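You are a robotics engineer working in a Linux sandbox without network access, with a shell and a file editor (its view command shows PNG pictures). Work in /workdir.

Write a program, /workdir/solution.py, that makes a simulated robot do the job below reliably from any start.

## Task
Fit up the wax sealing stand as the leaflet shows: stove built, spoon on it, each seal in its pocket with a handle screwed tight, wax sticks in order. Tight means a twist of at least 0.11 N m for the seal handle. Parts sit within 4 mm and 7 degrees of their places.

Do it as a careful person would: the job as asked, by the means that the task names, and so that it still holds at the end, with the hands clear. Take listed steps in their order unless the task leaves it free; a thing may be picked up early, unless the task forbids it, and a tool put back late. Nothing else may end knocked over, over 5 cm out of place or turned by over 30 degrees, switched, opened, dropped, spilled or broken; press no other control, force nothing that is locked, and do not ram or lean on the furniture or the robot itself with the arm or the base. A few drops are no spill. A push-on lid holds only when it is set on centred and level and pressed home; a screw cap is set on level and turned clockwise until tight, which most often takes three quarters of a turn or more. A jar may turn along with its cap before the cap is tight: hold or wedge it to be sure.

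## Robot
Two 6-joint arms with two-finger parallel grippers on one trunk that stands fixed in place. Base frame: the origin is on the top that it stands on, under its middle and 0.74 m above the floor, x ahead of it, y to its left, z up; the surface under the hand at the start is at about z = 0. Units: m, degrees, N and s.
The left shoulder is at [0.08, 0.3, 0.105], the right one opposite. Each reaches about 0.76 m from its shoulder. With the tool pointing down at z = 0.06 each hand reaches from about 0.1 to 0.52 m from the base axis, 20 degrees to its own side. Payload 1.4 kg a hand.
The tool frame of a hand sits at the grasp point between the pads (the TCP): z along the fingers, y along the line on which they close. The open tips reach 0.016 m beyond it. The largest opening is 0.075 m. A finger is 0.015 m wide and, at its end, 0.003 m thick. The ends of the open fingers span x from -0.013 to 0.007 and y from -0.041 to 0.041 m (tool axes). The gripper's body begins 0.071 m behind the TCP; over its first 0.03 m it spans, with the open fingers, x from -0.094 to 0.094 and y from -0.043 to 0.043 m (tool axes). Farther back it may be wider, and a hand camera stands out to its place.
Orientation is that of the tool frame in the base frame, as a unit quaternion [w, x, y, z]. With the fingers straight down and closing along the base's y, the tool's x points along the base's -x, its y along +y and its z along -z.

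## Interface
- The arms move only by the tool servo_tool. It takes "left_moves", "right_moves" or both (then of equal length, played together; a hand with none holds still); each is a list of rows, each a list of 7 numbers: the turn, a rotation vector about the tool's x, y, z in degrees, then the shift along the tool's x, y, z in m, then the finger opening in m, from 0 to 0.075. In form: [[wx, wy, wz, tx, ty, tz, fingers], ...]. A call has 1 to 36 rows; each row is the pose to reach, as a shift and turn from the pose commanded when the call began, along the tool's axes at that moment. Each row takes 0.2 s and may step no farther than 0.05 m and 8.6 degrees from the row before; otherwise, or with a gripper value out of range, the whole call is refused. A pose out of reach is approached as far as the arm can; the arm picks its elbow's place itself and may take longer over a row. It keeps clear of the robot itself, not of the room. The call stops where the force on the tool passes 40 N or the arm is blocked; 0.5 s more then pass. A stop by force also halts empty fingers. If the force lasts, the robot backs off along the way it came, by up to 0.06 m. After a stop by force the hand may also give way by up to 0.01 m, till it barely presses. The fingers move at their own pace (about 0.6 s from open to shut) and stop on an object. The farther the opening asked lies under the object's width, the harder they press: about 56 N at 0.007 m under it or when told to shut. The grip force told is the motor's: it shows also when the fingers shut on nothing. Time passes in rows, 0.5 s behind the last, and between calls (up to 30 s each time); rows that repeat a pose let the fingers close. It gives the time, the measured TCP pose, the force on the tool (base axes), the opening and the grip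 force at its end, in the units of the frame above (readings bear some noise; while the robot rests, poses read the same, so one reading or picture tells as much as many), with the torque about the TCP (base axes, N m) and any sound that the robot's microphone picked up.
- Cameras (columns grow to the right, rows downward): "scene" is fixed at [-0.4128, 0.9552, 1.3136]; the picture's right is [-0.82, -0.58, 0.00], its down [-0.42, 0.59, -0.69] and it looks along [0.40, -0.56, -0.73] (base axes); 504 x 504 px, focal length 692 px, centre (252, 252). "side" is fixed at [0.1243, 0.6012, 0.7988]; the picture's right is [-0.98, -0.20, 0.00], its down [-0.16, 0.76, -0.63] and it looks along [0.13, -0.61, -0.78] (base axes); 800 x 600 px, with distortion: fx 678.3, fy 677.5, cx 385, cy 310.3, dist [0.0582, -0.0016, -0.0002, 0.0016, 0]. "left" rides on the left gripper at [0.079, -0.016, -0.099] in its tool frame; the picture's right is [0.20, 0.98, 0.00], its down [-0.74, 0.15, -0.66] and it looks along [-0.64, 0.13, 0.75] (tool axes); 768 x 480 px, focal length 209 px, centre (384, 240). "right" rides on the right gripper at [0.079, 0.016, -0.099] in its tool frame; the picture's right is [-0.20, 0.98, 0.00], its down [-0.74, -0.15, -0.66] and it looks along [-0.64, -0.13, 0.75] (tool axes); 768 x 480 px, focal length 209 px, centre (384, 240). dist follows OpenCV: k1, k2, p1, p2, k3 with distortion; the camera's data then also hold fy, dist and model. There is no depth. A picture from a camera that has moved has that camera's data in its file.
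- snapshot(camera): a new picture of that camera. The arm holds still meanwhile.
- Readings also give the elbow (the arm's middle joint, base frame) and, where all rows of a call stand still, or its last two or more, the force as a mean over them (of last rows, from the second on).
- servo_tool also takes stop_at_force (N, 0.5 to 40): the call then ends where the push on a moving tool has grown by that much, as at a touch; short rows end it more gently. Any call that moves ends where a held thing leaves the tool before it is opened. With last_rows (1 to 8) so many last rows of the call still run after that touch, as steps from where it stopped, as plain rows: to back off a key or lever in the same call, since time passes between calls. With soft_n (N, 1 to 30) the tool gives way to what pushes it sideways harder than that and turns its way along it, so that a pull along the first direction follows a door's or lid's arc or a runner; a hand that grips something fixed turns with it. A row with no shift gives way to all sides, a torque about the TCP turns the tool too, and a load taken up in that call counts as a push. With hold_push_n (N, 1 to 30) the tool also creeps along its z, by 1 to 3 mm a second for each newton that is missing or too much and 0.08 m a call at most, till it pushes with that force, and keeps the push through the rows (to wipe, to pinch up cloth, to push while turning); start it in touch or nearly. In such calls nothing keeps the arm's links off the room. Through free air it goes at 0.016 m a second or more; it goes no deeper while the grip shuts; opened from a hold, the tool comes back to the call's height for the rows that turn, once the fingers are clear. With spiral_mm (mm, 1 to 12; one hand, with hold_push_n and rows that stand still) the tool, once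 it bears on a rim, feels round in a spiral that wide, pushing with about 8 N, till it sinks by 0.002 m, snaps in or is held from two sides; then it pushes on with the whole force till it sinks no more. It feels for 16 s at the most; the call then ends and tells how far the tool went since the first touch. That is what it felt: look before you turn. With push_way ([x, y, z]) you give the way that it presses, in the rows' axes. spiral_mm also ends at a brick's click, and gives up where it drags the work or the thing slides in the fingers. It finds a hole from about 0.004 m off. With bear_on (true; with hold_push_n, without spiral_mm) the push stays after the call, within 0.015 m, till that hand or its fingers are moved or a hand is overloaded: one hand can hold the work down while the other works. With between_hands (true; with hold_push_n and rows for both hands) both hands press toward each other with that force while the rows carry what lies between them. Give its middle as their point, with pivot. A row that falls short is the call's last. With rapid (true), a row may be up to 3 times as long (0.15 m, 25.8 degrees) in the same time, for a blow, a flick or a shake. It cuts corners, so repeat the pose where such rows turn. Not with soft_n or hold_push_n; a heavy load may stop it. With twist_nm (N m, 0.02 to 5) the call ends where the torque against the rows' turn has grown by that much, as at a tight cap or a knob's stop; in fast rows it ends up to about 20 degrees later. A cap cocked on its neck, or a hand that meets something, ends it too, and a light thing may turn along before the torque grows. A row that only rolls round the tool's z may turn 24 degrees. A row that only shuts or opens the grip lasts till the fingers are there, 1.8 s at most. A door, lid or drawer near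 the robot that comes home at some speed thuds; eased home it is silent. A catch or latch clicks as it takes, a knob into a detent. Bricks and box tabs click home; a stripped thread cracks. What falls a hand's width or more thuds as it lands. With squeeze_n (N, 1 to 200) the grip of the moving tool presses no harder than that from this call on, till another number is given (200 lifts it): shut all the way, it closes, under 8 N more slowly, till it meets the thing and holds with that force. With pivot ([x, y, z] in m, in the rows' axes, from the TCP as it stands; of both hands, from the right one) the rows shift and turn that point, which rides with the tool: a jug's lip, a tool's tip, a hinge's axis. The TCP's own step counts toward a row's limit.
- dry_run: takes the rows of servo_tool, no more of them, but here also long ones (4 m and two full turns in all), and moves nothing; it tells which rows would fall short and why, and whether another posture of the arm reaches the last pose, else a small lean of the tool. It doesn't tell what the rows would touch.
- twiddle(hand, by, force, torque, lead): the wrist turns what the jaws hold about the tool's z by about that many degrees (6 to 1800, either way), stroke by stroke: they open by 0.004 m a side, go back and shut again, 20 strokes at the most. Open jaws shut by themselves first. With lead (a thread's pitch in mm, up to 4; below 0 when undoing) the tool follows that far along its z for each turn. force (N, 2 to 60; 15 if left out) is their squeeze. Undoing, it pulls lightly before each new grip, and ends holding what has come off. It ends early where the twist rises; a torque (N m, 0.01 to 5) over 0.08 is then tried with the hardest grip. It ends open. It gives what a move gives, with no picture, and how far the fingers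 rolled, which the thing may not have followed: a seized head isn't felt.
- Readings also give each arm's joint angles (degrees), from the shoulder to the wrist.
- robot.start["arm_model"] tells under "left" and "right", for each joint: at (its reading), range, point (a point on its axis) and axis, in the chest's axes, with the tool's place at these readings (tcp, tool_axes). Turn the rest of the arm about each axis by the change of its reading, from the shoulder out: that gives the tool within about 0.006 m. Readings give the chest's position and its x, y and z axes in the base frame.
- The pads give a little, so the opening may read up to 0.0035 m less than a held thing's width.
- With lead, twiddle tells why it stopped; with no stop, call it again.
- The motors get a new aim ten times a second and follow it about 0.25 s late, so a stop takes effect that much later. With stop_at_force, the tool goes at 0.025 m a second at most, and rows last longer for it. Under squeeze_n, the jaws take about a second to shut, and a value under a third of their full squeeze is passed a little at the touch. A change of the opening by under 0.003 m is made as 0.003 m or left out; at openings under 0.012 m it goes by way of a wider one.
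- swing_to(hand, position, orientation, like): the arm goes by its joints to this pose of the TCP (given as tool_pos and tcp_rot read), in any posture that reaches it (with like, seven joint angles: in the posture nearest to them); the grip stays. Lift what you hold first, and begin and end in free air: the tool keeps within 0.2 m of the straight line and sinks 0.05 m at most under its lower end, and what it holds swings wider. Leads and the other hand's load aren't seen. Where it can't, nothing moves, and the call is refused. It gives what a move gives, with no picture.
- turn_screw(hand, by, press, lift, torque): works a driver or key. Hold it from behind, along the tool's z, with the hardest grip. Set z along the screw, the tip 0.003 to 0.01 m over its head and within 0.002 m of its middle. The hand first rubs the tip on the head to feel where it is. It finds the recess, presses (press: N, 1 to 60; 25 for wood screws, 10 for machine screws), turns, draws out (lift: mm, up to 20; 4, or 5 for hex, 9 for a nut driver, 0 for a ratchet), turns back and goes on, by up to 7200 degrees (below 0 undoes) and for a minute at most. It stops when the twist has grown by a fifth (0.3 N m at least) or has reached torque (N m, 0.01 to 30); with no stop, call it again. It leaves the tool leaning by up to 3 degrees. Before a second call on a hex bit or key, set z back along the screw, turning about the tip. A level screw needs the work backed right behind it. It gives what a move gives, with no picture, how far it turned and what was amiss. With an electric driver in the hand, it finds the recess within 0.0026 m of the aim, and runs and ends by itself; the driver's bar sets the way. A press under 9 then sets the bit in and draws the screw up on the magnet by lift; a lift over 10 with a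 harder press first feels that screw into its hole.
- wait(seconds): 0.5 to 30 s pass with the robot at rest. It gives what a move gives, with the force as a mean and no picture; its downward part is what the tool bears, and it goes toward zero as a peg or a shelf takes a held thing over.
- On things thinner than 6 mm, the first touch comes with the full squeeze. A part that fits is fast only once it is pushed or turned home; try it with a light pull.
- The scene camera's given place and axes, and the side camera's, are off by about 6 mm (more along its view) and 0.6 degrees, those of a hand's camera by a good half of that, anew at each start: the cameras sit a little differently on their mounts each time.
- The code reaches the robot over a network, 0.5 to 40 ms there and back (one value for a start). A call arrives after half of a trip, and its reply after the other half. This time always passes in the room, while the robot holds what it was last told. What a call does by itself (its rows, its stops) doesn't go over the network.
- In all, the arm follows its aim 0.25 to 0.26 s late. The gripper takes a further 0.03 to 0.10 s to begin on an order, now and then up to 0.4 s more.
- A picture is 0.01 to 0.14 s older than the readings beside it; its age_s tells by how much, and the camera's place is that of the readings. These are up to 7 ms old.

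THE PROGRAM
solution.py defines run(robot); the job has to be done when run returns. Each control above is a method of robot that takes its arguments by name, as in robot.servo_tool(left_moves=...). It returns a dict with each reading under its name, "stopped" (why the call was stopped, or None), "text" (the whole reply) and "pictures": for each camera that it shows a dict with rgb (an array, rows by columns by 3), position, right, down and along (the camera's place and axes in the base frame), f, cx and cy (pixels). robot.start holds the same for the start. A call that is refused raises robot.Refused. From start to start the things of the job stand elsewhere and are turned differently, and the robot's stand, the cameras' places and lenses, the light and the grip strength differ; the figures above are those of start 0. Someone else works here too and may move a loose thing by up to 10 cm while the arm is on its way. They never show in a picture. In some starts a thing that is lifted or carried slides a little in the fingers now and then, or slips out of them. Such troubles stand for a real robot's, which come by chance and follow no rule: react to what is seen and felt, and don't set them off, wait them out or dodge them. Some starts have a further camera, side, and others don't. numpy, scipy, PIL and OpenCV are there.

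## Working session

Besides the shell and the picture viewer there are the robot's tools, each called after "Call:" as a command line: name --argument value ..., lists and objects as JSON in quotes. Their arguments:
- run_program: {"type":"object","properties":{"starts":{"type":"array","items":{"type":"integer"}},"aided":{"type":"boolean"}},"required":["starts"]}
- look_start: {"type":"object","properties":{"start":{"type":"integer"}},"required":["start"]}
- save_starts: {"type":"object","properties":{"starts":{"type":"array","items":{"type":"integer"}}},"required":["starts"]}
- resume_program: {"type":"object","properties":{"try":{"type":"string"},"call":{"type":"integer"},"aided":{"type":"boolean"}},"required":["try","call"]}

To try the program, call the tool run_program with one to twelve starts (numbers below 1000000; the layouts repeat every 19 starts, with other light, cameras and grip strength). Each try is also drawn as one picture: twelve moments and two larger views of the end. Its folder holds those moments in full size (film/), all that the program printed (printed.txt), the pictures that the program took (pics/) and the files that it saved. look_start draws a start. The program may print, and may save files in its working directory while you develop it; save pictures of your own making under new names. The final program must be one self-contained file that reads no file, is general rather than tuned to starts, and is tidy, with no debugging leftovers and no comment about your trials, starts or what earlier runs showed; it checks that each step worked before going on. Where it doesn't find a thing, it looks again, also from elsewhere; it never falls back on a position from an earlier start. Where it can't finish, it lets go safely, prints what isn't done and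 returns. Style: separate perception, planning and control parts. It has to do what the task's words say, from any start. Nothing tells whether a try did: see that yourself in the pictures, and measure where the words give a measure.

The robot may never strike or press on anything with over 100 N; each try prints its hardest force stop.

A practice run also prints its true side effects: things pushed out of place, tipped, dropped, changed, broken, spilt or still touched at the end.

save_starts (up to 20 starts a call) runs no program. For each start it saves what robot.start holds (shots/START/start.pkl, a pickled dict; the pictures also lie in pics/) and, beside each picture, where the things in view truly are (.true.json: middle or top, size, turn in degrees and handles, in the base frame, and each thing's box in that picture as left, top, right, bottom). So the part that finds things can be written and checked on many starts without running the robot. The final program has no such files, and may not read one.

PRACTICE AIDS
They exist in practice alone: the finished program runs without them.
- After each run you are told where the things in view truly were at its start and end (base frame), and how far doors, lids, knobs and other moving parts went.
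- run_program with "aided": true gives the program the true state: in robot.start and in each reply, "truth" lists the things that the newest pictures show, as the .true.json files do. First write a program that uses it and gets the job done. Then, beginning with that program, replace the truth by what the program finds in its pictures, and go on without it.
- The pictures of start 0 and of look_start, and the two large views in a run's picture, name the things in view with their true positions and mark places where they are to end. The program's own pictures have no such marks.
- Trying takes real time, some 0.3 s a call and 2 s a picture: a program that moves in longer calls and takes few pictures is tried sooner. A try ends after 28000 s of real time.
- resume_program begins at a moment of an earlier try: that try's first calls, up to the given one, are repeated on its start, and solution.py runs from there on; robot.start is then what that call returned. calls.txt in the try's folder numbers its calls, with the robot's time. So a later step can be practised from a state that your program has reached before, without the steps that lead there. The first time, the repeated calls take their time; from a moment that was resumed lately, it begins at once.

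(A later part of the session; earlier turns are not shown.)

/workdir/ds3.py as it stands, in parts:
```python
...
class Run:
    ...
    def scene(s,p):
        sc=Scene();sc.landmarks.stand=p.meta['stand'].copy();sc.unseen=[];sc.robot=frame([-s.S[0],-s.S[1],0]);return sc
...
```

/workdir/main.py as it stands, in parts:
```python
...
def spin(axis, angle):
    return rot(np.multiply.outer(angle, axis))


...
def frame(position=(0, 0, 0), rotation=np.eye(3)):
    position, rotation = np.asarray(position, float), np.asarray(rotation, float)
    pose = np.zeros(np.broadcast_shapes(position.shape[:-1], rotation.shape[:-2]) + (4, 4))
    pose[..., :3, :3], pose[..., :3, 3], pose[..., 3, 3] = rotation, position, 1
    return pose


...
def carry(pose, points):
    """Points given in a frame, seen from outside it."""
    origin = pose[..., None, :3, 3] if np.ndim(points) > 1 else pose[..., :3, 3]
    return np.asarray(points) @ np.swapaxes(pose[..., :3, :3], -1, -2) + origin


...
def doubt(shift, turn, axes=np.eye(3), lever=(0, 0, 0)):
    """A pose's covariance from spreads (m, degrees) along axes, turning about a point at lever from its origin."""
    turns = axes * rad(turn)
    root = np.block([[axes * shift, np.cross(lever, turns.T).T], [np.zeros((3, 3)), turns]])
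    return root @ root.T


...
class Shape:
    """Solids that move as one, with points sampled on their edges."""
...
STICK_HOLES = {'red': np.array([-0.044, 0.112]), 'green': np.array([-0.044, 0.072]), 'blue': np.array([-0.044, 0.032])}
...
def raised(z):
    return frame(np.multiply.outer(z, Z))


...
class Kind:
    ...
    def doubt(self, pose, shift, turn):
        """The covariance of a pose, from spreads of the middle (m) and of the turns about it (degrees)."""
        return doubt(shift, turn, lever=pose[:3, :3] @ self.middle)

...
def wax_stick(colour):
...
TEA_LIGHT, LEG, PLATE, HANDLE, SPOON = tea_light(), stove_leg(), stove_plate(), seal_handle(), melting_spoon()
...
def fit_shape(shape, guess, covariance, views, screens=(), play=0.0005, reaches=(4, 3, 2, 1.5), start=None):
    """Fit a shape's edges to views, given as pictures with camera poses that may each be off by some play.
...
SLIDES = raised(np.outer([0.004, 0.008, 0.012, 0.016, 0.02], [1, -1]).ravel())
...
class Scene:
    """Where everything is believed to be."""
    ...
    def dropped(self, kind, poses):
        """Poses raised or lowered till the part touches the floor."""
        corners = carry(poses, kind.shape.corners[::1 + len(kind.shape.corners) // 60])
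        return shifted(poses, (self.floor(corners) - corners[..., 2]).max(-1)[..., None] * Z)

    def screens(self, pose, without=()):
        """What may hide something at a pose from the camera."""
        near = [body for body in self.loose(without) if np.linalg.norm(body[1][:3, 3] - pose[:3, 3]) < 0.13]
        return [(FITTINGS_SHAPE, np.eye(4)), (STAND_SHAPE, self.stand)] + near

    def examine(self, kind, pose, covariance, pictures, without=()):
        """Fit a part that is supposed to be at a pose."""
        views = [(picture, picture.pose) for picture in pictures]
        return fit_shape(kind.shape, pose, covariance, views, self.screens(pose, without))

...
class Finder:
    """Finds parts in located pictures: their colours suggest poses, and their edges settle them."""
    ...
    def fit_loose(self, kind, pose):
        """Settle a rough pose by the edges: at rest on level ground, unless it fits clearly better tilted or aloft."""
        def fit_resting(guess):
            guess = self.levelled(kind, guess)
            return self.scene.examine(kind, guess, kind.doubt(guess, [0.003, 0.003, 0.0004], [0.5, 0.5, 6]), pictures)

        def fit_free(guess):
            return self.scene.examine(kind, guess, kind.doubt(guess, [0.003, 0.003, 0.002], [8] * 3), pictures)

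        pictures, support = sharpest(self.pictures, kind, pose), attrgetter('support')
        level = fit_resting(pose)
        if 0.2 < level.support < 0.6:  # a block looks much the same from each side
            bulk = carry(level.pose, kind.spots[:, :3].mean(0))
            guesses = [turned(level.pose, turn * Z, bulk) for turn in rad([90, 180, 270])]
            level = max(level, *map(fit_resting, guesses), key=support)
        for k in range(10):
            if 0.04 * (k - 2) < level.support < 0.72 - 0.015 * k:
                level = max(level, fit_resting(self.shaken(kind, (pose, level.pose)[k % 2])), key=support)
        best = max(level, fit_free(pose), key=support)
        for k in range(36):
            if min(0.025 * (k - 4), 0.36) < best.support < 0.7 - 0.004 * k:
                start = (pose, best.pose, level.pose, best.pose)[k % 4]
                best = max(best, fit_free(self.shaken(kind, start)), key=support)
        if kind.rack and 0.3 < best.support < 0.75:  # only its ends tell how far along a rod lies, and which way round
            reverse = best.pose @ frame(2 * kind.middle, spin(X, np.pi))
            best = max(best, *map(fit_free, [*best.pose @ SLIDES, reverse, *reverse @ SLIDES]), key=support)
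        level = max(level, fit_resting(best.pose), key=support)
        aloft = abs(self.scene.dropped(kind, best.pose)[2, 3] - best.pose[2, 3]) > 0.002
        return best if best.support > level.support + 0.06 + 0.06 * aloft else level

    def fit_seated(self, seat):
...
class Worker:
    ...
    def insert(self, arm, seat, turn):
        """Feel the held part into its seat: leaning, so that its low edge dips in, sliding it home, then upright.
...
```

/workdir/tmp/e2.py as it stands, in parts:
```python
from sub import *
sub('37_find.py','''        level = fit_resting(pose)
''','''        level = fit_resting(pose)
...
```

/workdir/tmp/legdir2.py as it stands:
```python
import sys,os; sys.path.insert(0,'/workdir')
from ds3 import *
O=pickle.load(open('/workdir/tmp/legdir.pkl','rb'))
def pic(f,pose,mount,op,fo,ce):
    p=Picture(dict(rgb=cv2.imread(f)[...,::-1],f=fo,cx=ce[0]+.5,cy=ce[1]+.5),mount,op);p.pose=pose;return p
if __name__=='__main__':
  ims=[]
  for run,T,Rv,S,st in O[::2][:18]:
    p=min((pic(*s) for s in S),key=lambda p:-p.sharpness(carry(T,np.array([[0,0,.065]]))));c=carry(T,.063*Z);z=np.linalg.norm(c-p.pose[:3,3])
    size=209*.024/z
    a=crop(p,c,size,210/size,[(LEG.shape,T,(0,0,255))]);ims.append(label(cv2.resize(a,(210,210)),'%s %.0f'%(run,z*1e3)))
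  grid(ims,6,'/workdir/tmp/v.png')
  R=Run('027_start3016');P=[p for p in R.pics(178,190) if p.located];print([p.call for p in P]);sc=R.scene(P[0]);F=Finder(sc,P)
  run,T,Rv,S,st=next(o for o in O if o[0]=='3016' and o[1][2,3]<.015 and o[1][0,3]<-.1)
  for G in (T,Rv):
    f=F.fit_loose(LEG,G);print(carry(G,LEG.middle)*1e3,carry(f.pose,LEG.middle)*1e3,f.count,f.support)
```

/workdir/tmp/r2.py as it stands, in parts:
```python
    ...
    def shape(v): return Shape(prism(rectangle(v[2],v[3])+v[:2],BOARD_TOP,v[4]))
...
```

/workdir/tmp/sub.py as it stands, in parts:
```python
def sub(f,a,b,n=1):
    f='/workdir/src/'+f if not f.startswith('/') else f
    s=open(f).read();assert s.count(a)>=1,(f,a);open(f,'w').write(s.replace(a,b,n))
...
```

```bash
cd /workdir && ls runs/027_start3016 | head -20; grep -n "stove leg" runs/027_start3016/my.txt | cut -c1-190 | head -120
```

```text
calls.txt
film
film.png
log.pkl
moves.txt
my.txt
pics
pics.pkl
printed.txt
solution.py
6:      stove leg [-30. 200.  44.] [-0. -0.  1.] 252 0.66 0.87 True
7:      stove leg [ 15. 200.  44.] [-0. -0.  1.] 249 0.70 0.82 True
8:      stove leg [ 60. 200.  44.] [-0.  0.  1.] 249 0.71 0.71 True
23:stock [('red wax stick', array([ 15., 265.,  54.]), '(15 265 54 y-90 t0)'), ('green wax stick', array([ 60., 265.,  54.]), '(60 265 54 y-90 t0)'), ('blue wax stick', array([-30., 265.,  5
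24:stove leg left 1.10 [[26.0, 5.0, 116.0, 31.0, 86.0, -9.0], [37.0, 35.0, 72.0, 44.0, 88.0, -7.0]] t 89/41
25:    track stove leg 0.0 -0.0 0.0 | 0.1 -0.1 -0.0 62 0.68
27:    track stove leg 0.0 -0.0 0.1 | 0.1 -0.1 -0.0 124 0.69
29:    track stove leg 0.1 -0.0 0.1 | 0.1 -0.1 -0.0 182 0.69
33:INJECT drop stove leg [-21.3 172.3  93. ]
39:    track stove leg 0.1 -0.1 0.1 | 0.1 -0.0 -0.0 191 0.59
40:    track stove leg 0.1 -0.1 0.1 | 0.0 0.1 -0.0 190 0.69
42:      stove leg [-30. 200.  43.] [-0. -0.  1.] 254 0.36 0.08 True
43:      stove leg [-29. 200.  44.] [ 0. -0.  1.] 254 0.38 0.05 True
44:      stove leg [-37. 197.  53.] [ 0. -0. -1.] 235 0.79 0.76 False
45: seek 0.13 [('stove leg', array([-37., 197.,  53.]), '(-37 197 60 y-88 t0)')]
46:stove leg left 1.18 [[23.0, 7.0, 118.0, 17.0, 86.0, -7.0], [40.0, 27.0, 88.0, 26.0, 98.0, 8.0]] t 143/65
47:    track stove leg 0.0 0.0 0.0 | 0.0 -0.1 -0.0 62 0.64
49:    track stove leg 0.1 0.0 0.1 | 0.1 -0.1 -0.0 119 0.64
51:    track stove leg 0.1 0.0 0.1 | 0.1 -0.1 -0.0 176 0.61
55:INJECT drop stove leg [ 13.2 170.6 102.7]
61:    track stove leg -0.1 0.1 0.1 | -0.0 -0.0 -0.0 111 0.78
62:    track stove leg -0.0 -0.1 0.0 | -0.0 -0.0 0.0 188 0.66
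65:      stove leg [  6. 203.  60.] [-0. -0.  1.] 277 0.66 0.87 False
66: seek 0.13 [('stove leg', array([  6., 203.,  60.]), '(5 203 60 y-89 t0)')]
67:stove leg left 1.19 [[25.0, 3.0, 119.0, 20.0, 93.0, 1.0], [40.0, 27.0, 88.0, 26.0, 98.0, 8.0]] t 184/88
68:    track stove leg 0.1 -0.1 0.1 | -0.0 -0.0 -0.0 77 0.71
70:    track stove leg 0.2 -0.1 0.1 | -0.0 -0.0 -0.0 149 0.68
72:    track stove leg 0.2 -0.1 0.1 | -0.1 -0.1 -0.0 222 0.68
84:    track stove leg 0.1 0.0 0.0 | 0.0 0.0 0.0 110 0.74
86:stove leg left 1.37 [[24.0, 23.0, 93.0, 37.0, 102.0, 18.0], [43.0, 37.0, 68.0, 45.0, 91.0, -1.0]] t 226/115
87:    track stove leg 0.0 -0.0 -0.0 | -0.0 0.0 0.0 62 0.66
89:    track stove leg 0.0 0.0 -0.0 | -0.0 0.0 0.0 110 0.69
91:    track stove leg 0.0 0.1 -0.1 | -0.1 0.0 0.0 161 0.71
95:INJECT drop stove leg [ 16.8 160.3 123.7]
101:    track stove leg 0.1 -0.1 -0.0 | 0.0 -0.0 0.0 160 0.68
102:    track stove leg 0.1 -0.1 -0.0 | -0.1 -0.1 0.0 169 0.70
104:      stove leg [ 46. 109.  33.] [-0.5  0.8  0.4] 89 0.27 0.04 False
105:      stove leg [ 48. 122.  34.] [-0.9  0.3  0.4] 116 0.21 0.17 False
106:      stove leg [-11. 209.  13.] [-0.7 -0.7  0. ] 91 0.25 -0.08 False
107:      stove leg [ 25. 118.  74.] [0. 0. 1.] 204 0.28 0.70 False
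108:      stove leg [  7. 226.  44.] [-0.  0.  1.] 193 0.62 0.63 False
109: seek 0.13 [('stove leg', array([  7., 226.,  44.]), '(7 226 44 y-91 t0)')]
110:stove leg left 1.17 [[21.0, 9.0, 111.0, 31.0, 89.0, -6.0], [43.0, 37.0, 68.0, 45.0, 91.0, -2.0]] t 256/136
111:    track stove leg 0.1 -0.0 0.0 | -0.1 0.0 0.0 78 0.70
113:    track stove leg 0.2 -0.1 0.1 | -0.1 -0.0 0.0 156 0.72
115:    track stove leg 0.3 -0.1 0.2 | -0.1 -0.0 0.0 230 0.74
129:    track stove leg 0.0 -0.0 -0.1 | -0.1 0.0 -0.0 112 0.57
131: staging stove leg left [-180.   265.5   13. ] 4.261250184528766 inf
132:    track stove leg 0.0 -0.0 -0.1 | 0.0 0.0 0.0 53 0.62
134:    track stove leg 0.1 -0.0 -0.2 | 0.0 0.0 0.0 108 0.68
136:    track stove leg 0.1 -0.0 -0.2 | 0.0 0.0 0.0 164 0.68
143:      stove leg [-174.  298.   13.] [ 0.8  0.5 -0. ] 241 0.66 0.74 False
144: seek 0.13 [('stove leg', array([-174.,  298.,   13.]), '(-174 290 13 y179 t90)')]
145:stove leg left 2.69 [[-20.0, -2.0, 143.0, 53.0, 65.0, 65.0], [46.0, 11.0, 126.0, -15.0, 106.0, 9.0]] t 345/191
146:    track stove leg -0.0 -0.1 0.0 | -0.0 0.0 0.0 64 0.62
148:    track stove leg -0.1 -0.1 0.0 | -0.0 0.0 -0.0 128 0.64
150:    track stove leg -0.1 -0.0 0.0 | 0.0 -0.0 0.0 191 0.60
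152:    track stove leg -0.1 -0.1 -0.0 | 0.0 -0.0 0.0 255 0.58
154:    track stove leg -0.1 -0.0 -0.0 | 0.0 -0.0 0.2 255 0.55
177:      stove leg [ 2. 54. 60.] [ 0. -0.  1.] 223 0.58 0.82 False
178: seek 0.13 [('stove leg', array([ 2., 54., 60.]), '(2 54 54 y61 t178)')]
179:TROUBLE the stove leg does not sit in its place t 459/259 attempt:2443 fill:2433 place:2320
181:    track stove leg 0.3 -0.1 -0.2 | -0.1 -0.2 -0.0 194 0.56
182:    track stove leg -0.4 -0.2 -0.1 | -0.2 0.4 -0.0 179 0.66
183:    track stove leg -0.3 -0.1 0.1 | -0.0 0.4 -0.0 177 0.56
184:stove leg right 1.18 [[39.0, 16.0, 103.0, 22.0, 90.0, 0.0], [40.0, 17.0, 103.0, 22.0, 95.0, 9.0]] t 480/269
185:    track stove leg -0.1 0.1 0.0 | 0.0 0.0 0.0 63 0.60
187:    track stove leg -0.1 0.1 0.2 | 0.0 0.0 0.0 122 0.59
189:    track stove leg -0.1 0.2 0.3 | -0.0 -0.0 0.0 180 0.57
191:    track stove leg -0.1 0.2 0.5 | -0.0 -0.0 -0.0 239 0.55
206:      stove leg [ 2. 53. 61.] [0. 0. 1.] 205 0.54 0.80 False
207: seek 0.13 [('stove leg', array([ 2., 53., 61.]), '(2 53 54 y50 t178)')]
208:TROUBLE the stove leg does not sit in its place t 544/309 attempt:2443 fill:2433 place:2320
210:    track stove leg 0.0 -0.0 -0.0 | -0.0 -0.2 -0.0 113 0.59
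211:    track stove leg -0.1 0.3 0.1 | -0.1 0.1 -0.0 118 0.62
212:    track stove leg 0.0 0.2 0.1 | -0.0 0.2 -0.0 86 0.67
213:stove leg right 1.18 [[40.0, 16.0, 103.0, 22.0, 95.0, 8.0], [40.0, 17.0, 102.0, 22.0, 95.0, 9.0]] t 554/316
214:    track stove leg -0.0 0.1 -0.1 | 0.1 -0.0 0.0 64 0.54
216:    track stove leg -0.0 0.1 -0.1 | 0.1 0.0 0.0 123 0.55
218:    track stove leg -0.1 0.2 0.4 | 0.1 -0.0 0.0 182 0.55
237:      stove leg [ 2. 53. 61.] [ 0. -0.  1.] 197 0.63 0.82 False
238: seek 0.13 [('stove leg', array([ 2., 53., 61.]), '(2 53 54 y49 t180)')]
239:TROUBLE the stove leg does not sit in its place t 616/361 attempt:2443 fill:2433 place:2320
241:    track stove leg 0.1 -0.0 -0.1 | 0.1 0.0 0.0 193 0.64
242:    track stove leg 0.1 0.1 0.1 | -0.1 -0.1 0.0 176 0.67
243:    track stove leg 0.0 0.1 0.2 | 0.0 0.2 -0.0 177 0.68
244:stove leg right 1.18 [[38.0, 17.0, 102.0, 23.0, 87.0, 0.0], [40.0, 17.0, 102.0, 23.0, 95.0, 9.0]] t 637/369
245:    track stove leg -0.0 0.1 0.1 | 0.0 0.0 0.0 64 0.56
247:    track stove leg -0.0 0.1 0.3 | 0.1 -0.0 0.0 122 0.58
249:    track stove leg -0.0 0.1 0.3 | 0.1 -0.0 0.0 181 0.57
268:      stove leg [ 2. 53. 61.] [0. 0. 1.] 197 0.60 0.82 False
269: seek 0.13 [('stove leg', array([ 2., 53., 61.]), '(2 53 54 y41 t179)')]
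270:TROUBLE the stove leg does not sit in its place t 702/416 attempt:2443 fill:2433 place:2320
272:    track stove leg -0.0 0.1 -0.1 | 0.2 -0.0 0.0 188 0.58
273:    track stove leg 0.1 0.0 0.1 | -0.2 -0.2 -0.0 176 0.69
274:    track stove leg 0.1 0.2 0.2 | 0.0 0.1 -0.0 177 0.70
275:stove leg right 1.18 [[40.0, 16.0, 103.0, 22.0, 96.0, 10.0], [40.0, 17.0, 102.0, 23.0, 95.0, 9.0]] t 723/424
276:    track stove leg -0.0 0.1 -0.0 | 0.1 0.0 0.0 64 0.53
278:    track stove leg -0.1 0.2 0.1 | 0.1 0.0 0.0 123 0.54
280:    track stove leg -0.1 0.2 0.4 | 0.1 -0.0 0.0 182 0.53
282:    track stove leg -0.1 0.2 0.4 | 0.1 -0.0 0.0 237 0.52
284:    track stove leg -0.1 0.2 0.6 | 0.1 -0.0 0.0 241 0.54
303:      stove leg [ 2. 53. 61.] [ 0. -0.  1.] 225 0.62 0.85 False
304: seek 0.13 [('stove leg', array([ 2., 53., 61.]), '(2 53 54 y43 t180)')]
305:TROUBLE the stove leg does not sit in its place t 790/475 attempt:2443 fill:2433 place:2320
307:    track stove leg 0.1 -0.1 -0.0 | -0.0 -0.0 -0.0 160 0.55
308:    track stove leg 0.0 0.2 -0.0 | -0.1 -0.0 -0.0 178 0.67
309:    track stove leg 0.0 0.4 0.1 | 0.1 0.2 0.0 178 0.72
310:stove leg right 1.18 [[40.0, 16.0, 102.0, 23.0, 93.0, 7.0], [40.0, 17.0, 102.0, 22.0, 95.0, 9.0]] t 809/484
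311:    track stove leg -0.0 0.1 0.0 | 0.0 0.0 0.0 63 0.51
313:    track stove leg -0.0 0.1 0.2 | 0.1 0.0 0.0 122 0.59
315:    track stove leg -0.0 0.1 0.3 | 0.1 0.0 0.0 181 0.58
317:    track stove leg -0.0 0.1 0.4 | 0.1 -0.0 0.0 240 0.55
332:      stove leg [ 2. 53. 61.] [0. 0. 1.] 194 0.54 0.84 False
333: seek 0.13 [('stove leg', array([ 2., 53., 61.]), '(2 53 54 y41 t178)')]
334:TROUBLE the stove leg does not sit in its place t 866/523 attempt:2443 fill:2433 place:2320
336:    track stove leg 0.0 -0.1 -0.1 | 0.0 -0.2 -0.0 112 0.60
337:    track stove leg 0.0 0.0 0.1 | -0.3 -0.2 0.0 118 0.64
338:    track stove leg -0.0 0.1 0.1 | -0.0 0.2 -0.0 86 0.67
339:stove leg right 1.17 [[39.0, 16.0, 103.0, 21.0, 91.0, 4.0], [40.0, 17.0, 102.0, 22.0, 95.0, 9.0]] t 877/530
```

```bash
cd /workdir && sed -n 95,373p src/10_things.py
```

```text
                      + [(x, y, -0.08, 0.03) for x in (-0.085, -0.04, 0.005) for y in (-0.045, 0, 0.045)]
                      + [(x, side * y, z, 0.005) for side in (-1, 1)
                         for x, y, z in [(0.005, 0.04, 0.012), (0.008, 0.05, -0.03), (-0.03, 0.045, -0.02)]])


@dataclass
class Grasps:
    tools: np.ndarray  # tool poses in the part's frame
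    widths: np.ndarray
    costs: np.ndarray

    def __add__(self, other):
        return Grasps(*(np.concatenate(pair) for pair in zip(vars(self).values(), vars(other).values())))

    def __getitem__(self, index):
        return Grasps(self.tools[index], self.widths[index], self.costs[index])


def pinches(places, width, reach, rise, pitches=range(-20, 41, 10), cost=0.0):
    """Grasps at places whose y is the closing line and whose z is up. The fingertips come down to reach under a place,
    and the pads bear up to rise over it."""
    pad = finger_points(np.linspace(0.015, -0.03, 46))[::2]
    tools = []
    for pitch in rad(pitches):
        points = carry(tool_pose((0, 0, 0), 0, pitch), pad)
        bearing = points[points[:, 2] <= points[:, 2].min() + reach + rise]
        tools.append(tool_pose((-bearing[:, 0].mean(), 0, -reach - points[:, 2].min()), 0, pitch))
    tools = (np.reshape(places, (-1, 1, 4, 4)) @ np.array(tools)).reshape(-1, 4, 4)
    return Grasps(tools, np.full(len(tools), width), np.full(len(tools), cost))


ROUND = 24  # so many turns stand for all turns of a round part
ANY_PITCH = range(-30, 31, 15)


def turns(count, start=0.0):
    return frame(rotation=spin(Z, start + np.arange(count) * 2 * np.pi / count))


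def raised(z):
    return frame(np.multiply.outer(z, Z))


def sideways(heights, count):
    """Places on the axis of a part that lies on one of so many sides, either way round."""
    return raised(heights)[..., None, None, :, :] @ turns(count)[:, None] @ inv(LYING) @ turns(2)


BORNE_OUT = 0.32  # the least share of its edges that pictures show of a part where it truly is


@dataclass(eq=False)
class Kind:
    """A kind of part. Its frame lies at the middle of its foot, as it stands in the finished stand."""
    name: str
    shape: Shape
    symmetry: np.ndarray  # turns that leave it looking the same
    grasps: Grasps
    rests: np.ndarray     # its poses on level ground, the usual one first
    spots: np.ndarray     # points in it, each with the tint that shows there
    squeeze: float = 55
    rack: float = None    # the y of the rack in which it is stored
    roller: np.ndarray = None  # a point on the axis along its x about which it can roll between the pads
    borne_out: float = BORNE_OUT  # lower where it mirrors the ground that it lies on

    @cached_property
    def middle(self):
        return carry(self.symmetry, (self.shape.corners.min(0) + self.shape.corners.max(0)) / 2).mean(0)

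    @cached_property
    def reach(self):
        """How far it stands out from each axis through its middle."""
        return np.linalg.norm(np.cross((self.shape.corners - self.middle)[:, None], np.eye(3)), axis=2).max(0)

    @property
    def stores(self):
        return frame(np.reshape([(x, self.rack, BOARD_TOP) for x in RACK_XS if self.rack], (-1, 3)))

    def nearest_up(self, poses):
        """The direction in the part that points up in the level rest nearest to each pose."""
        ups = poses[..., 2, :3]
        if len(self.symmetry) == ROUND:
            rests = carry(frame(rotation=spin(Z, heading(ups))), np.abs(self.rests[:, 2, :3]))
        else:
            rests = (self.rests[:, None] @ self.symmetry)[..., 2, :3].reshape(-1, 3) + 0 * ups[..., None, :]
        nearest = np.sum(rests * ups[..., None, :], -1).argmax(-1)
        return np.take_along_axis(rests, nearest[..., None, None], -2)[..., 0, :]

    def doubt(self, pose, shift, turn):
        """The covariance of a pose, from spreads of the middle (m) and of the turns about it (degrees)."""
        return doubt(shift, turn, lever=pose[:3, :3] @ self.middle)

    def lean(self, poses):
        """How far poses are tilted out of a level rest."""
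        return angle_between(poses[..., 2, :3], self.nearest_up(poses))

    def aligned(self, pose, like):
        """Of the poses in which it looks as it does in one, the nearest to another."""
        turn = inv(pose) @ like
        angle = np.arctan2(turn[1, 0] - turn[0, 1], turn[0, 0] + turn[1, 1])
        left = 0 if len(self.symmetry) == ROUND else wrap(angle, 2 * np.pi / len(self.symmetry))
        return pose @ frame(rotation=spin(Z, angle - left))

    def near(self, pose, other, shift, turn):
        """Whether two poses agree within a shift of the middle and a turn in degrees."""
        miss = gap(self.aligned(pose, other) @ frame(self.middle), other @ frame(self.middle))
        return np.linalg.norm(miss[:3]) < shift and np.linalg.norm(miss[3:]) < rad(turn)


def resting(shape, *tilts):
    """Poses on the ground z = 0 with the middle over the origin, for turns given as rotation vectors in degrees."""
    middle, rotations = (shape.corners.min(0) + shape.corners.max(0)) / 2, rot(rad(tilts))
    return np.array([frame(np.r_[-(turn @ middle)[:2], -(shape.corners @ turn[2]).min()], turn) for turn in rotations])


def spots(**groups):
    return np.vstack([np.c_[points, np.full(len(points), TINT[colour])] for colour, points in groups.items()])


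def hoops(*profile, count=4):
    """Points on rings, given as pairs of height and radius."""
    return np.vstack([at_height(ring(radius, count=count, start=k), z) for k, (z, radius) in enumerate(profile)])


def tea_light():
    shape = Shape(lathe([(0, 0.019), (0.0148, 0.019)], count=28))
    return Kind('tea light', shape, turns(ROUND), pinches(raised(0.0128) @ turns(ROUND), 0.038, 0.004, 0.002),
                resting(shape, (0, 0, 0)), spots(white=hoops((0.0145, 0.0155), (0.0145, 0.008), count=7),
                                                 rim=hoops((0.0148, 0.0187), count=16)), squeeze=15, borne_out=0.22)


def stove_leg():
    shape = Shape(lathe([(0, 0.004), (0.061, 0.004)], count=12),
                  lathe([(0.061, 0.0023), (0.065, 0.002), (0.069, 0.0005)], count=8))
    grasps = (pinches(raised(0.05) @ turns(ROUND), 0.008, 0.01, 0.01, range(0, 41, 10))
              + pinches(sideways(0.048, ROUND), 0.008, 0.0032, 0.002, range(-40, 1, 10), 0.5)
              + pinches(sideways([0.003, 0.018, 0.033, 0.048, 0.058], ROUND), 0.008, 0.0025, 0.002, ANY_PITCH, 2)
              + pinches(sideways(0.0345, ROUND) @ turns(1, rad(90)), 0.069, 0.0025, 0.002, ANY_PITCH, 3))
    return Kind('stove leg', shape, turns(ROUND), grasps, resting(shape, (0, 90, 0), (0, 0, 0)),
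                spots(brass=np.outer(np.linspace(0.003, 0.06, 16), Z)), rack=LEG_RACK_Y)


def stove_plate():
    corners = np.vstack([corner + 0.0077 * ring(1, count=12, start=heading(corner) - rad(60))[:5] for corner in TRIPOD])
    holes = [ring(0.0132)] + [ring(0.0027, count=8) + corner for corner in TRIPOD]
    shape = Shape(prism(corners, 0, 0.008, [(at_height(hole, 0.008), 1) for hole in holes]))
    across = turns(3)[:, None] @ frame((0, -0.0066, 0.004)) @ turns(2)
    return Kind('stove plate', shape, turns(3), pinches(across, 0.055, 0.0032, 0.004, range(-10, 31, 10)),
                resting(shape, (0, 0, 0)), spots(black=at_height(along_edges(0.88 * corners, 0.009)[0], 0.006)))


def seal(name, count, width, start):
    face = SEAL_FACES[name]
    shape = Shape(prism(face, 0, 0.018), lathe([(0.018, 0.003), (0.027, 0.003)], count=10))
    grasps = (pinches(raised(0.014) @ turns(count, start), width, 0.004, 0.004)
              + pinches(raised(0.023) @ turns(ROUND), 0.006, 0.004, 0.004, range(-10, 31, 10), 0.6)
              + pinches(sideways(0.012, count), np.ptp(face[:, 1]), 0.004, 0.004, range(-50, 51, 10), 1)
              + pinches(sideways(0.0135, count) @ turns(1, rad(90)), 0.027, 0.005, 0.003, ANY_PITCH, 2))
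    inner = along_edges(0.8 * face, 0.009)[0][::3 if name == 'oval' else 1]
    return Kind(f'{name} seal', shape, turns(count), grasps, resting(shape, (0, 0, 0), (0, 90, 0)),
                spots(brass=np.vstack([at_height(inner, 0.003), at_height(inner, 0.016), 0.021 * Z, 0.025 * Z])))


def seal_handle():
    profile = [(14, 7), (19, 6), (26, 6.7), (36, 8.9), (45, 11.6), (51, 12.9), (57, 13.1), (62.5, 12),
               (67.5, 9.2), (70.6, 4)]
    shape = Shape(lathe([(0, 0.008), (0.014, 0.008)], [(at_height(ring(0.004, count=10), 0), -1)], 16),
                  lathe(1e-3 * np.array(profile), count=16))
    grasps = (pinches(raised(0.055) @ turns(ROUND), 0.026, 0.008, 0.004, range(0, 41, 10))
              + pinches(sideways(0.055, ROUND), 0.026, 0.008, 0.004, range(-40, 41, 10))
              + pinches(sideways(0.055, ROUND), 0.026, 0.0035, 0.004, range(-40, 41, 10), 2)
              + pinches(sideways(0.007, ROUND), 0.016, 0.005, 0.004, range(-40, 41, 10), 2))
    return Kind('seal handle', shape, turns(ROUND), grasps, resting(shape, (0, 84.5, 0), (0, 0, 0)),
                spots(brass=hoops((0.003, 0.005), (0.01, 0.005)),
                      maroon=hoops((0.02, 0.004), (0.032, 0.006), (0.044, 0.009), (0.055, 0.01), (0.066, 0.006))))


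def melting_spoon():
    shape = Shape(lathe([(0, 0.004), (0.006, 0.0086), (0.012, 0.0107)]),
                  lathe([(0.012, 0.017), (0.0135, 0.017)], [(at_height(ring(0.0114), 0.0135), 1)]),
                  prism(rectangle(0.015, 0.0025) + [0.03, 0], 0.012, 0.0135),
                  lathe([(0.045, 0.0048), (0.048, 0.006), (0.098, 0.006), (0.102, 0.0036)], count=12,
                        pose=raised(0.0117) @ LYING))
    along = frame([(x, 0, 0.0117) for x in (0.056, 0.064)])[:, None, None]
    rolls = frame(rotation=spin(X, rad(np.arange(-40, 41, 10))))[:, None]
    places = along @ rolls @ turns(2)
    grasps = pinches(places, 0.012, 0.005, 0.002) + pinches(places, 0.012, 0.003, 0.002, cost=1)
    grasps.costs += 0.7 * (grasps.tools[:, 0, 0] > 0)  # the fingers hide the bowl from the camera
    copper = np.vstack([hoops((0.013, 0.014), count=10), [(x, 0, 0.013) for x in (0.022, 0.03, 0.038)]])
    beech = carry(raised(0.0117) @ LYING, hoops(*[(z, 0.003) for z in np.linspace(0.049, 0.098, 7)], count=2))
    return Kind('melting spoon', shape, turns(1), grasps, resting(shape, (0, 3.4, 0)),
                spots(copper=copper, beech=beech), roller=0.0117 * Z)


def wax_stick(colour):
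    shape = Shape(prism(rectangle(0.0053), 0, 0.09))
    grasps = (pinches(raised(0.076) @ turns(4), 0.011, 0.01, 0.01, range(0, 41, 10))
              + pinches(sideways(0.07, 4), 0.011, 0.0045, 0.003, range(-40, 1, 10), 0.5)
              + pinches(sideways(np.linspace(0.005, 0.085, 6), 4), 0.011, 0.002, 0.003, ANY_PITCH, 2))
    wax = np.vstack([at_height(rectangle(0.004), z) for z in np.linspace(0.02, 0.087, 5)])
    return Kind(f'{colour} wax stick', shape, turns(4), grasps, resting(shape, (0, 90, 0), (0, 0, 0)),
                spots(**{colour: wax}), squeeze=25, rack=STICK_RACK_Y)


TEA_LIGHT, LEG, PLATE, HANDLE, SPOON = tea_light(), stove_leg(), stove_plate(), seal_handle(), melting_spoon()
SEALS = {'square': seal('square', 4, 0.022, 0), 'hexagon': seal('hexagon', 6, 0.025, rad(30)),
         'oval': seal('oval', 2, 0.02, rad(90))}
STICKS = {colour: wax_stick(colour) for colour in STICK_HOLES}


class Trouble(Exception):
    """A step did not go as planned."""


class Refusal(Trouble):
    """A move was not begun."""


class Impasse(Trouble):
    """A step could not be planned."""


@dataclass(eq=False)
class Seat:
    """A part's place in the stand's frame, and the way into it."""
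    kind: Kind
    pose: np.ndarray
    depth: float         # how far the part sinks from the first touch on
    tilt: float = 0.0    # the lean at which its leading edge is slid home; negative where it goes over a stud
    leads: tuple = tuple(range(0, 360, 30))  # the directions in which it can be slid, in degrees
    thread: float = 0.0  # how far it is then screwed down
    covers: tuple = ()   # the seats that have to be filled first
    borne_out: float = BORNE_OUT  # higher where a part that is stuck askew looks much as if it sat right

    @property
    def doubt(self):
        return self.kind.doubt(self.pose, [0.0008, 0.0008, 0.0008 + self.thread / 4], [1.2, 1.2, 2])

    def snapped(self, pose):
        """The pose in this seat that a pose comes close to; None if there is none."""
        exact = self.kind.aligned(shifted(self.pose, np.clip(pose[2, 3] - self.pose[2, 3], -self.thread, 0) * Z), pose)
        return exact if self.kind.near(pose, exact, 0.003, 5.5) else None


@dataclass(eq=False)
class Part:
    kind: Kind
    pose: np.ndarray = None   # in the cell, or in the stand's frame if it has a seat; None while it is held or lost
    doubt: np.ndarray = None  # that pose's covariance
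    seat: Seat = None
    last: np.ndarray = None   # its pose in the cell when it was lost
    tight: bool = False


def sunk(kind, place, depth, tilt, *leads):
    return Seat(kind, frame((*place, STAND_TOP - depth)), depth, rad(tilt), *leads)


DIAGONALS = (45, 135, 225, 315)
THREAD_PITCH = 0.001


def leaflet_order():
    """The seats in the order in which the leaflet fills them; of the legs, the far one comes first."""
    stove = [sunk(TEA_LIGHT, STOVE, 0.006, 5)] + [sunk(LEG, STOVE + hole, 0.0195, 10) for hole in TRIPOD[[1, 0, 2]]]
    plate = Seat(PLATE, frame((*STOVE, 0.0808)), 0.008, covers=tuple(stove))
    seals = [sunk(SEALS[name], POCKETS[name], 0.0078, 8, leads)
             for name, leads in [('square', DIAGONALS), ('hexagon', range(30, 360, 60)), ('oval', (90, 270))]]
    handles = [Seat(HANDLE, seat.pose @ raised(0.0222), 0.0048, -rad(8), thread=0.004, covers=(seat,))
               for seat in seals]
    spoon = Seat(SPOON, frame((*STOVE, 0.0778), spin(X, rad(1.5)) @ spin(Z, np.pi / 2)), 0.011, covers=(plate,),
                 borne_out=0.5)
    sticks = [sunk(STICKS[colour], hole, 0.02, 8, DIAGONALS) for colour, hole in STICK_HOLES.items()]
    return [*stove, plate, *seals, *handles, spoon, *sticks]


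SEATS = leaflet_order()
```

```bash
cd /workdir && cat src/05_solid.py; cat ds3.py; cat tmp/lean2.py
```

```text
class Solid:
    """A stack of rings with equal corner counts, bottom to top; each pair of rings spans a convex piece."""

    def __init__(self, rings, marks=()):
        """Marks are further outlines on the top (+1) or bottom (-1) face, as (corners, face)."""
        self.rings = np.array(rings, float)
        low, high = self.rings[:-1], self.rings[1:]
        sides = unit(np.cross(np.roll(high, -1, 1) - low, high - np.roll(low, -1, 1)))
        top = unit(np.cross(high[-1], np.roll(high[-1], -1, 0)).sum(0))
        normals = np.concatenate([sides, np.broadcast_to([top, -top], (len(sides), 2, 3))], 1)
        anchors = np.concatenate([low, high[:, :1], low[:, :1]], 1)
        self.planes = np.concatenate([normals, np.sum(normals * anchors, -1, keepdims=True)], -1)
        faces = np.concatenate([np.broadcast_to(-top, sides[:1].shape), sides, np.broadcast_to(top, sides[:1].shape)])
        edges = [(self.rings, np.roll(self.rings, -1, 1), faces[:-1], faces[1:]),
                 (low, high, np.roll(sides, 1, 1), sides)]
        edges += [(corners, np.roll(corners, -1, 0), np.tile(face * top, (len(corners), 1)), 0 * corners)
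                  for corners, face in marks]
        self.edges = np.concatenate([np.stack(group, -2).reshape(-1, 4, 3) for group in edges])

    def crosses(self, points, eye):
        """Whether the lines from points to an eye pass through this solid."""
        heights = points @ self.planes[..., :3].reshape(-1, 3).T - self.planes[..., 3].ravel() + 3e-4
        rates = (eye - points) @ self.planes[..., :3].reshape(-1, 3).T
        shares = (-heights / np.where(rates == 0, 1e-12, rates)).reshape(len(points), *self.planes.shape[:2])
        leaving = rates.reshape(shares.shape) >= 0
        first, last = np.where(leaving, 0, shares).max(-1), np.where(leaving, shares, 1).min(-1)
        return (np.maximum(first, 0) < np.minimum(last, 1)).any(-1)

    def distance(self, points):
        """How far points are from this solid, at least; negative inside."""
        heights = points @ self.planes[..., :3].reshape(-1, 3).T - self.planes[..., 3].ravel()
        return heights.reshape(len(points), *self.planes.shape[:2]).max(-1).min(-1)


def prism(corners, bottom, top, marks=()):
    return Solid([at_height(corners, bottom), at_height(corners, top)], marks)


def lathe(profile, marks=(), count=20, pose=np.eye(4)):
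    """A solid of revolution from pairs of height and radius."""
    return Solid([carry(pose, at_height(ring(radius, count=count), z)) for z, radius in profile], marks)


class Shape:
    """Solids that move as one, with points sampled on their edges."""

    def __init__(self, *solids):
        self.solids = solids
        self.corners = np.vstack([solid.rings.reshape(-1, 3) for solid in solids])
        starts, ends, left, right = np.concatenate([solid.edges for solid in solids]).swapaxes(0, 1)
        lengths = np.linalg.norm(ends - starts, axis=1)
        counts = np.ceil(lengths / 0.003).astype(int)
        edge = np.repeat(np.arange(len(counts)), counts)
        shares = np.concatenate([(np.arange(count) + 0.5) / count for count in counts])
        self.points = starts[edge] + (ends - starts)[edge] * shares[:, None]
        self.directions, self.left, self.right = unit(ends - starts)[edge], left[edge], right[edge]
        self.sharp = np.sum(self.left * self.right, 1) < 0.65

    def crosses(self, points, eye):
        return np.any([solid.crosses(points, eye) for solid in self.solids], 0)

    def distance(self, points):
        return np.min([solid.distance(points) for solid in self.solids], 0)

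    def outline(self, eye):
        """The edge points that show from an eye, and the edges' directions."""
        sights = eye - self.points
        left, right = np.sum(self.left * sights, 1) > 0, np.sum(self.right * sights, 1) > 0
        shown = (left != right) | (left & right & self.sharp)
        shown &= np.abs(np.sum(unit(sights) * self.directions, 1)) < 0.93
        shown[shown] = ~self.crosses(self.points[shown], eye)
        return self.points[shown], self.directions[shown]


from ds2 import *
class Run:
    def __init__(s,run):
        d=s.d=glob.glob(f'/workdir/runs/{run}')[0];s.L=pickle.load(open(d+'/log.pkl','rb'));s.M=pickle.load(open(d+'/pics.pkl','rb'))
        files=[f for f in sorted(glob.glob(d+'/pics/*.png'),key=lambda f:int(f.split('/')[-1].split('_')[0])) if '/000_' not in f]
        s.F=dict(zip([i for i,l in enumerate(s.L) if l[0]=='snapshot'],files))
        s.S=next((np.array(t['centre'])*[1,1,0] for n,k,r in s.L for t in r.get('truth',[]) if t['name']=='sealing stand'),None)
    def pic(s,m):
        data=dict(s.L[m['call']][2]['pictures'][m['side']]);data['rgb']=cv2.imread(s.F[m['call']])[...,::-1]
        p=Picture(data,m['mount'],m['opening']);p.pose,p.located,p.meta,p.file,p.call=m['pose'],m['located'],m,s.F[m['call']],m['call']
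        p.truth=[dict(t,centre=np.array(t['centre'])-s.S) for t in s.L[m['call']][2].get('truth',[])]
        return p
    def pics(s,a,b): return [s.pic(m) for m in s.M if a<=m['call']<=b]
    def scene(s,p):
        sc=Scene();sc.landmarks.stand=p.meta['stand'].copy();sc.unseen=[];sc.robot=frame([-s.S[0],-s.S[1],0]);return sc
def label(im,t):
    cv2.putText(im,str(t),(3,12),0,.4,(0,255,255),1);return im
def views_of(R,c,n=3,a=0,b=9999,pred=lambda m:True):
    def key(m):
        l=carry(inv(m['pose']),c);u=208.7*l[:2]/max(l[2],1e-3)
        return np.linalg.norm(l)+(l[2]<.03 or abs(u[0])>330 or u[1]<-200 or u[1]>60)*9
    return [R.pic(m) for m in sorted([m for m in R.M if a<=m['call']<=b and pred(m)],key=key)[:n]]
import sys,os; sys.path.insert(0,os.environ.get('CODE','/workdir'))
import main
sys.path.insert(0,'/workdir')
from ds3 import *
main.log=lambda *a:0
R=Run('026_start3003')
try: INIT=pickle.load(open('/workdir/tmp/init3003.pkl','rb'))
except Exception:
    P=[p for p in R.pics(0,41) if p.located][1:];sc=R.scene(P[-1]);Finder(sc,P).find(sc.parts);INIT=[(p.pose,p.doubt) for p in sc.parts];pickle.dump(INIT,open('/workdir/tmp/init3003.pkl','wb'))
def go(K,sets,c,seated):
  for a,b in sets:
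    P=[p for p in R.pics(a,b) if p.located]
    sc=R.scene(P[0])
    for s in [SEATS[i] for i in seated]:
        q=next(p for p in sc.parts if p.kind is s.kind and not p.seat);q.pose,q.seat=s.pose,s
    part=next(p for p in sc.parts if p.kind is K and not p.seat)
    others=[p for p in sc.parts if p.kind is K and not p.seat and p is not part]
    for q,(a_,b_) in zip(sc.parts,INIT):
        if q.kind not in (K,LEG,TEA_LIGHT) and a_ is not None and (K is LEG or q.kind.rack or q.kind in (SPOON,PLATE)): q.pose=a_
    F=Finder(sc,P)
    if K is LEG and len(seated)<3: F.claim([(LEG.shape,s) for s in LEG.stores[1:]]);K2=K
    sure,f=F.likeliest(K)
    print(K.name,a,b,len(P),'%.2f'%sure,f and ((carry(f.pose,K.middle)*1e3).round(),f.pose[:3,2].round(2).tolist(),'%.2f'%f.support),flush=True)
go(LEG,[(196,203),(205,216),(218,231),(233,243),(245,254),(256,268),(270,282),(284,296)],None,[0,1,2])
go(STICKS['red'],[(486,499),(501,515),(551,563)],None,[0,1,2])
```

```bash
cd /workdir && cat > tmp/legdir3.py <<'E'
import sys,os; sys.path.insert(0,'/workdir'); sys.path.insert(0,'/workdir/tmp')
from legdir2 import *
import main
main.log=lambda *a:0
PIN=Shape(LEG.shape.solids[1]);BODY=Shape(LEG.shape.solids[0])
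for run,T,Rv,S,st in O:
    P=[pic(*s) for s in S];sc=Scene();sc.landmarks.stand=st;views=[(p,p.pose) for p in P]
    out=[]
    for G in (T,Rv):
        f=fit_shape(PIN,G,LEG.doubt(G,[.0005]*3,[.5]*3),views,sc.screens(G)+[(BODY,G)],.0003,(2,1.5))
        g=sc.examine(LEG,G,LEG.doubt(G,[.003]*3,[8]*3),P)
        out.append('%3d %.2f | %3d %.2f'%(f.count,f.support,g.count,g.support))
    print(run,(carry(T,LEG.middle)*1e3).round(),'%.2f'%T[2,2],'   '.join(out))
E
./py tmp/legdir3.py
```

```text
3000 [-35. 202.  60.] 1.00  67 0.47 | 261 0.71     0 0.00 | 198 0.77
3000 [53. 52. 74.] 1.00  83 0.47 | 317 0.72     0 0.00 | 240 0.81
3001 [  4. 202.  60.] 1.00  79 0.51 | 272 0.72     0 0.00 | 196 0.80
3002 [ 50. 204.  60.] 1.00  59 0.43 | 257 0.70     0 0.00 | 203 0.76
3002 [ 7. 54. 74.] 1.00  82 0.37 | 250 0.61     0 0.00 | 171 0.71
3003 [-60. 195.  22.] -0.34  68 0.64 | 287 0.56    50 0.10 | 276 0.50
3004 [ 33. 206.  60.] 1.00  83 0.34 | 315 0.60     0 0.00 | 240 0.68
3005 [ -4. 131.  74.] 1.00  63 0.36 | 219 0.58     0 0.00 | 160 0.66
3006 [-25. 247.  12.] 0.02  62 0.60 | 274 0.67    43 0.11 | 263 0.59
3007 [-23. 236.  13.] 0.00  66 0.63 | 276 0.58    41 0.27 | 260 0.55
3007 [-24. 235.  13.] 0.00  66 0.56 | 271 0.56    25 0.18 | 234 0.54
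3007 [-195.  280.   13.] -0.00  68 0.55 | 291 0.65    41 0.12 | 269 0.58
3012 [  8. 203.  60.] 1.00  85 0.39 | 275 0.60     0 0.00 | 195 0.69
3012 [ 56. 204.  60.] 1.00  63 0.49 | 238 0.71     0 0.00 | 180 0.76
3012 [-174.  334.   13.] -0.02  31 0.55 | 207 0.60    54 0.08 | 224 0.48
3012 [-202.  282.   13.] -0.03  29 0.64 | 166 0.58    55 0.09 | 188 0.48
3012 [-176.  342.   14.] -0.03  21 0.70 | 156 0.72    51 0.15 | 183 0.54
3012 [-176.  144.   13.] -0.00  43 0.64 | 230 0.72    51 0.06 | 230 0.57
3014 [-36. 204.  60.] 1.00  75 0.34 | 213 0.60     0 0.00 | 139 0.73
3014 [ 10. 204.  60.] 1.00  71 0.29 | 198 0.58     0 0.00 | 128 0.74
3014 [120. 201.   4.] 0.00  33 0.36 | 248 0.70    60 0.24 | 272 0.64
3014 [-135. -105.   13.] -0.01  44 0.70 | 247 0.51    34 0.18 | 232 0.45
3014 [-135. -190.   13.] -0.03  36 0.67 | 181 0.69    31 0.09 | 174 0.63
3014 [-141.  301.   13.] 0.03  61 0.36 | 258 0.47    42 0.09 | 242 0.45
3016 [-37. 197.  60.] 1.00  78 0.44 | 260 0.69     0 0.00 | 188 0.78
3016 [  5. 203.  61.] 1.00  84 0.41 | 316 0.64     0 0.00 | 240 0.71
3016 [  7. 226.  44.] 1.00  56 0.33 | 192 0.61    10 0.18 | 148 0.67
3016 [-174.  290.   12.] 0.00  46 0.62 | 241 0.80    45 0.19 | 235 0.73
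3016 [ 2. 54. 53.] -1.00   0 0.00 | 147 0.77    76 0.20 | 216 0.59
3016 [ 2. 53. 53.] -1.00   0 0.00 | 101 0.80    73 0.17 | 176 0.54
3018 [-38. 203.  60.] 1.00  80 0.44 | 263 0.68     0 0.00 | 186 0.76
3018 [ 39. 146.  14.] -0.03  29 0.62 | 164 0.63    33 0.16 | 162 0.55
3018 [ 54. 202.  60.] 1.00  84 0.50 | 316 0.69     0 0.00 | 240 0.73
3018 [-178.  226.   13.] 0.01  34 0.49 | 190 0.46    33 0.00 | 191 0.37
3018 [-99. 178.  13.] 0.00  50 0.61 | 258 0.72    35 0.06 | 235 0.72
3020 [-85. 205.  12.] 0.05  57 0.39 | 223 0.39    34 0.05 | 203 0.35
3020 [  7. 203.  60.] 1.00  63 0.28 | 238 0.56     0 0.00 | 179 0.63
3020 [ -6. 209.  29.] -0.00  22 0.20 | 159 0.58    51 0.08 | 187 0.51
3020 [-182.  342.   12.] 0.00  54 0.60 | 224 0.72    32 0.07 | 207 0.65
3020 [-139.  300.   12.] 0.01  37 0.47 | 189 0.64    30 0.14 | 186 0.58
```

```bash
cd /workdir && cat > tmp/e.py <<'E'
from sub import *
sub('37_find.py','''        if kind.rack and 0.3 < best.support < 0.75:  # only its ends tell how far along a rod lies, and which way round
            reverse = best.pose @ frame(2 * kind.middle, spin(X, np.pi))
            best = max(best, *map(fit_free, [*best.pose @ SLIDES, reverse, *reverse @ SLIDES]), key=support)
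        level = max(level, fit_resting(best.pose), key=support)
        aloft = abs(self.scene.dropped(kind, best.pose)[2, 3] - best.pose[2, 3]) > 0.002
        return best if best.support > level.support + 0.06 + 0.06 * aloft else level
''','''        if kind.rack and 0.3 < best.support < 0.75:  # only its ends tell how far along itself a rod lies
            best = max(best, *map(fit_free, best.pose @ SLIDES), key=support)
        level = max(level, fit_resting(best.pose), key=support)
        aloft = abs(self.scene.dropped(kind, best.pose)[2, 3] - best.pose[2, 3]) > 0.002
        best = best if best.support > level.support + 0.06 + 0.06 * aloft else level
        return self.right_way_round(best, pictures) if kind is LEG and abs(best.pose[2, 2]) < 0.7 else best

    def right_way_round(self, fit, pictures):
        """The fit of a lying leg, turned end for end if its pin shows better at the other end."""
        def pin_support(pose):
            views, screens = [(picture, picture.pose) for picture in pictures], self.scene.screens(pose)
            return fit_shape(LEG_PIN, pose, LEG.doubt(pose, [0.0005] * 3, [0.5] * 3), views,
                             screens + [(LEG.shape, pose)], 0.0003, (2, 1.5)).support

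        pose = max(fit.pose, *fit.pose @ raised([0.061, 0.065, 0.069]) @ frame(rotation=spin(X, np.pi)), key=pin_support)
        return fit if pose is fit.pose else self.scene.examine(LEG, pose, LEG.doubt(pose, [0.001] * 3, [1] * 3), pictures)
''')
sub('10_things.py','''STICKS = {colour: wax_stick(colour) for colour in STICK_HOLES}
''','''STICKS = {colour: wax_stick(colour) for colour in STICK_HOLES}
LEG_PIN = Shape(LEG.shape.solids[1])
''')
E
cd tmp && ../py e.py && cd .. && ./build.sh && cat > tmp/legdir4.py <<'E'
import sys,os; sys.path.insert(0,'/workdir'); sys.path.insert(0,'/workdir/tmp')
from legdir2 import *
import main
main.log=lambda *a:0
rng=np.random.default_rng(0)
for run,T,Rv,S,st in O:
    if abs(T[2,2])>.7 and run not in ('3000','3016'): continue
    P=[pic(*s) for s in S];sc=Scene();sc.landmarks.stand=st;F=Finder.__new__(Finder);F.scene,F.pictures,F.draws=sc,P,rng
    out=[]
    for G in (T,Rv,Rv@raised(-.008),Rv@raised(-.004)) if abs(T[2,2])<.7 else (T,):
        f=F.fit_loose(LEG,G)
        out.append('%s %4.1f %.2f'%('ok ' if f.pose[:3,2]@T[:3,2]>.9 else 'REV',1e3*np.linalg.norm(carry(f.pose-T,LEG.middle)),f.support))
    print(run,(carry(T,LEG.middle)*1e3).round(),'%.2f'%T[2,2],' | '.join(out),flush=True)
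E
./py tmp/legdir4.py
```

```text
3000 [-35. 202.  60.] 1.00 ok   0.7 0.70
3000 [53. 52. 74.] 1.00 ok   0.7 0.71
3003 [-60. 195.  22.] -0.34 ok   0.6 0.60 | ok   0.6 0.54 | ok   0.6 0.53 | ok   0.5 0.55
3006 [-25. 247.  12.] 0.02 ok   0.6 0.66 | ok   0.5 0.68 | ok   0.6 0.68 | ok   0.7 0.66
3007 [-23. 236.  13.] 0.00 ok   0.1 0.60 | ok   0.2 0.59 | ok   0.1 0.57 | ok   0.1 0.60
3007 [-24. 235.  13.] 0.00 ok   0.3 0.57 | ok   0.4 0.57 | ok   0.4 0.57 | ok   0.4 0.57
3007 [-195.  280.   13.] -0.00 ok   0.1 0.65 | ok   0.1 0.65 | ok   0.1 0.65 | ok   0.1 0.65
3012 [-174.  334.   13.] -0.02 ok   0.3 0.58 | ok   0.2 0.58 | ok   0.4 0.55 | ok   0.3 0.59
3012 [-202.  282.   13.] -0.03 ok   2.1 0.60 | ok   0.5 0.54 | REV  2.6 0.43 | ok   0.7 0.55
3012 [-176.  342.   14.] -0.03 ok   0.8 0.71 | ok   0.7 0.69 | ok   0.8 0.72 | ok   0.7 0.70
3012 [-176.  144.   13.] -0.00 ok   0.2 0.72 | ok   0.3 0.71 | ok   0.2 0.72 | ok   0.2 0.71
3014 [120. 201.   4.] 0.00 ok   0.1 0.66 | ok   0.2 0.68 | ok   1.1 0.72 | ok   0.2 0.67
3014 [-135. -105.   13.] -0.01 ok   0.3 0.53 | ok   0.2 0.52 | ok   0.7 0.52 | ok   0.3 0.53
3014 [-135. -190.   13.] -0.03 ok   0.4 0.67 | ok   0.4 0.66 | ok   0.3 0.69 | ok   0.3 0.66
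3014 [-141.  301.   13.] 0.03 REV  1.2 0.57 | REV  1.3 0.59 | REV  1.3 0.59 | REV  1.3 0.58
3016 [-37. 197.  60.] 1.00 ok   0.7 0.67
3016 [  5. 203.  61.] 1.00 ok   1.0 0.63
3016 [  7. 226.  44.] 1.00 ok   0.7 0.62
3016 [-174.  290.   12.] 0.00 ok   0.8 0.75 | ok   0.7 0.74 | ok   0.7 0.74 | ok   0.8 0.72
3016 [ 2. 54. 53.] -1.00 ok   1.1 0.78
3016 [ 2. 53. 53.] -1.00 ok   0.8 0.81
3018 [ 39. 146.  14.] -0.03 ok   1.4 0.59 | ok   0.8 0.61 | ok   1.5 0.58 | ok   0.9 0.62
3018 [-178.  226.   13.] 0.01 REV  0.1 0.55 | REV  0.0 0.55 | REV  0.5 0.63 | REV  1.0 0.57
3018 [-99. 178.  13.] 0.00 ok   0.1 0.67 | ok   0.3 0.64 | ok   0.2 0.66 | ok   0.2 0.67
3020 [-85. 205.  12.] 0.05 REV  0.6 0.56 | ok   7.9 0.62 | REV  0.5 0.72 | REV  1.4 0.52
3020 [ -6. 209.  29.] -0.00 REV  1.3 0.68 | REV  9.0 0.51 | REV  1.2 0.67 | REV  1.2 0.67
3020 [-182.  342.   12.] 0.00 ok   1.5 0.70 | ok   1.3 0.71 | ok   1.3 0.70 | ok   1.5 0.69
3020 [-139.  300.   12.] 0.01 ok   0.5 0.68 | ok   1.2 0.61 | ok   1.1 0.58 | ok   0.7 0.69
```

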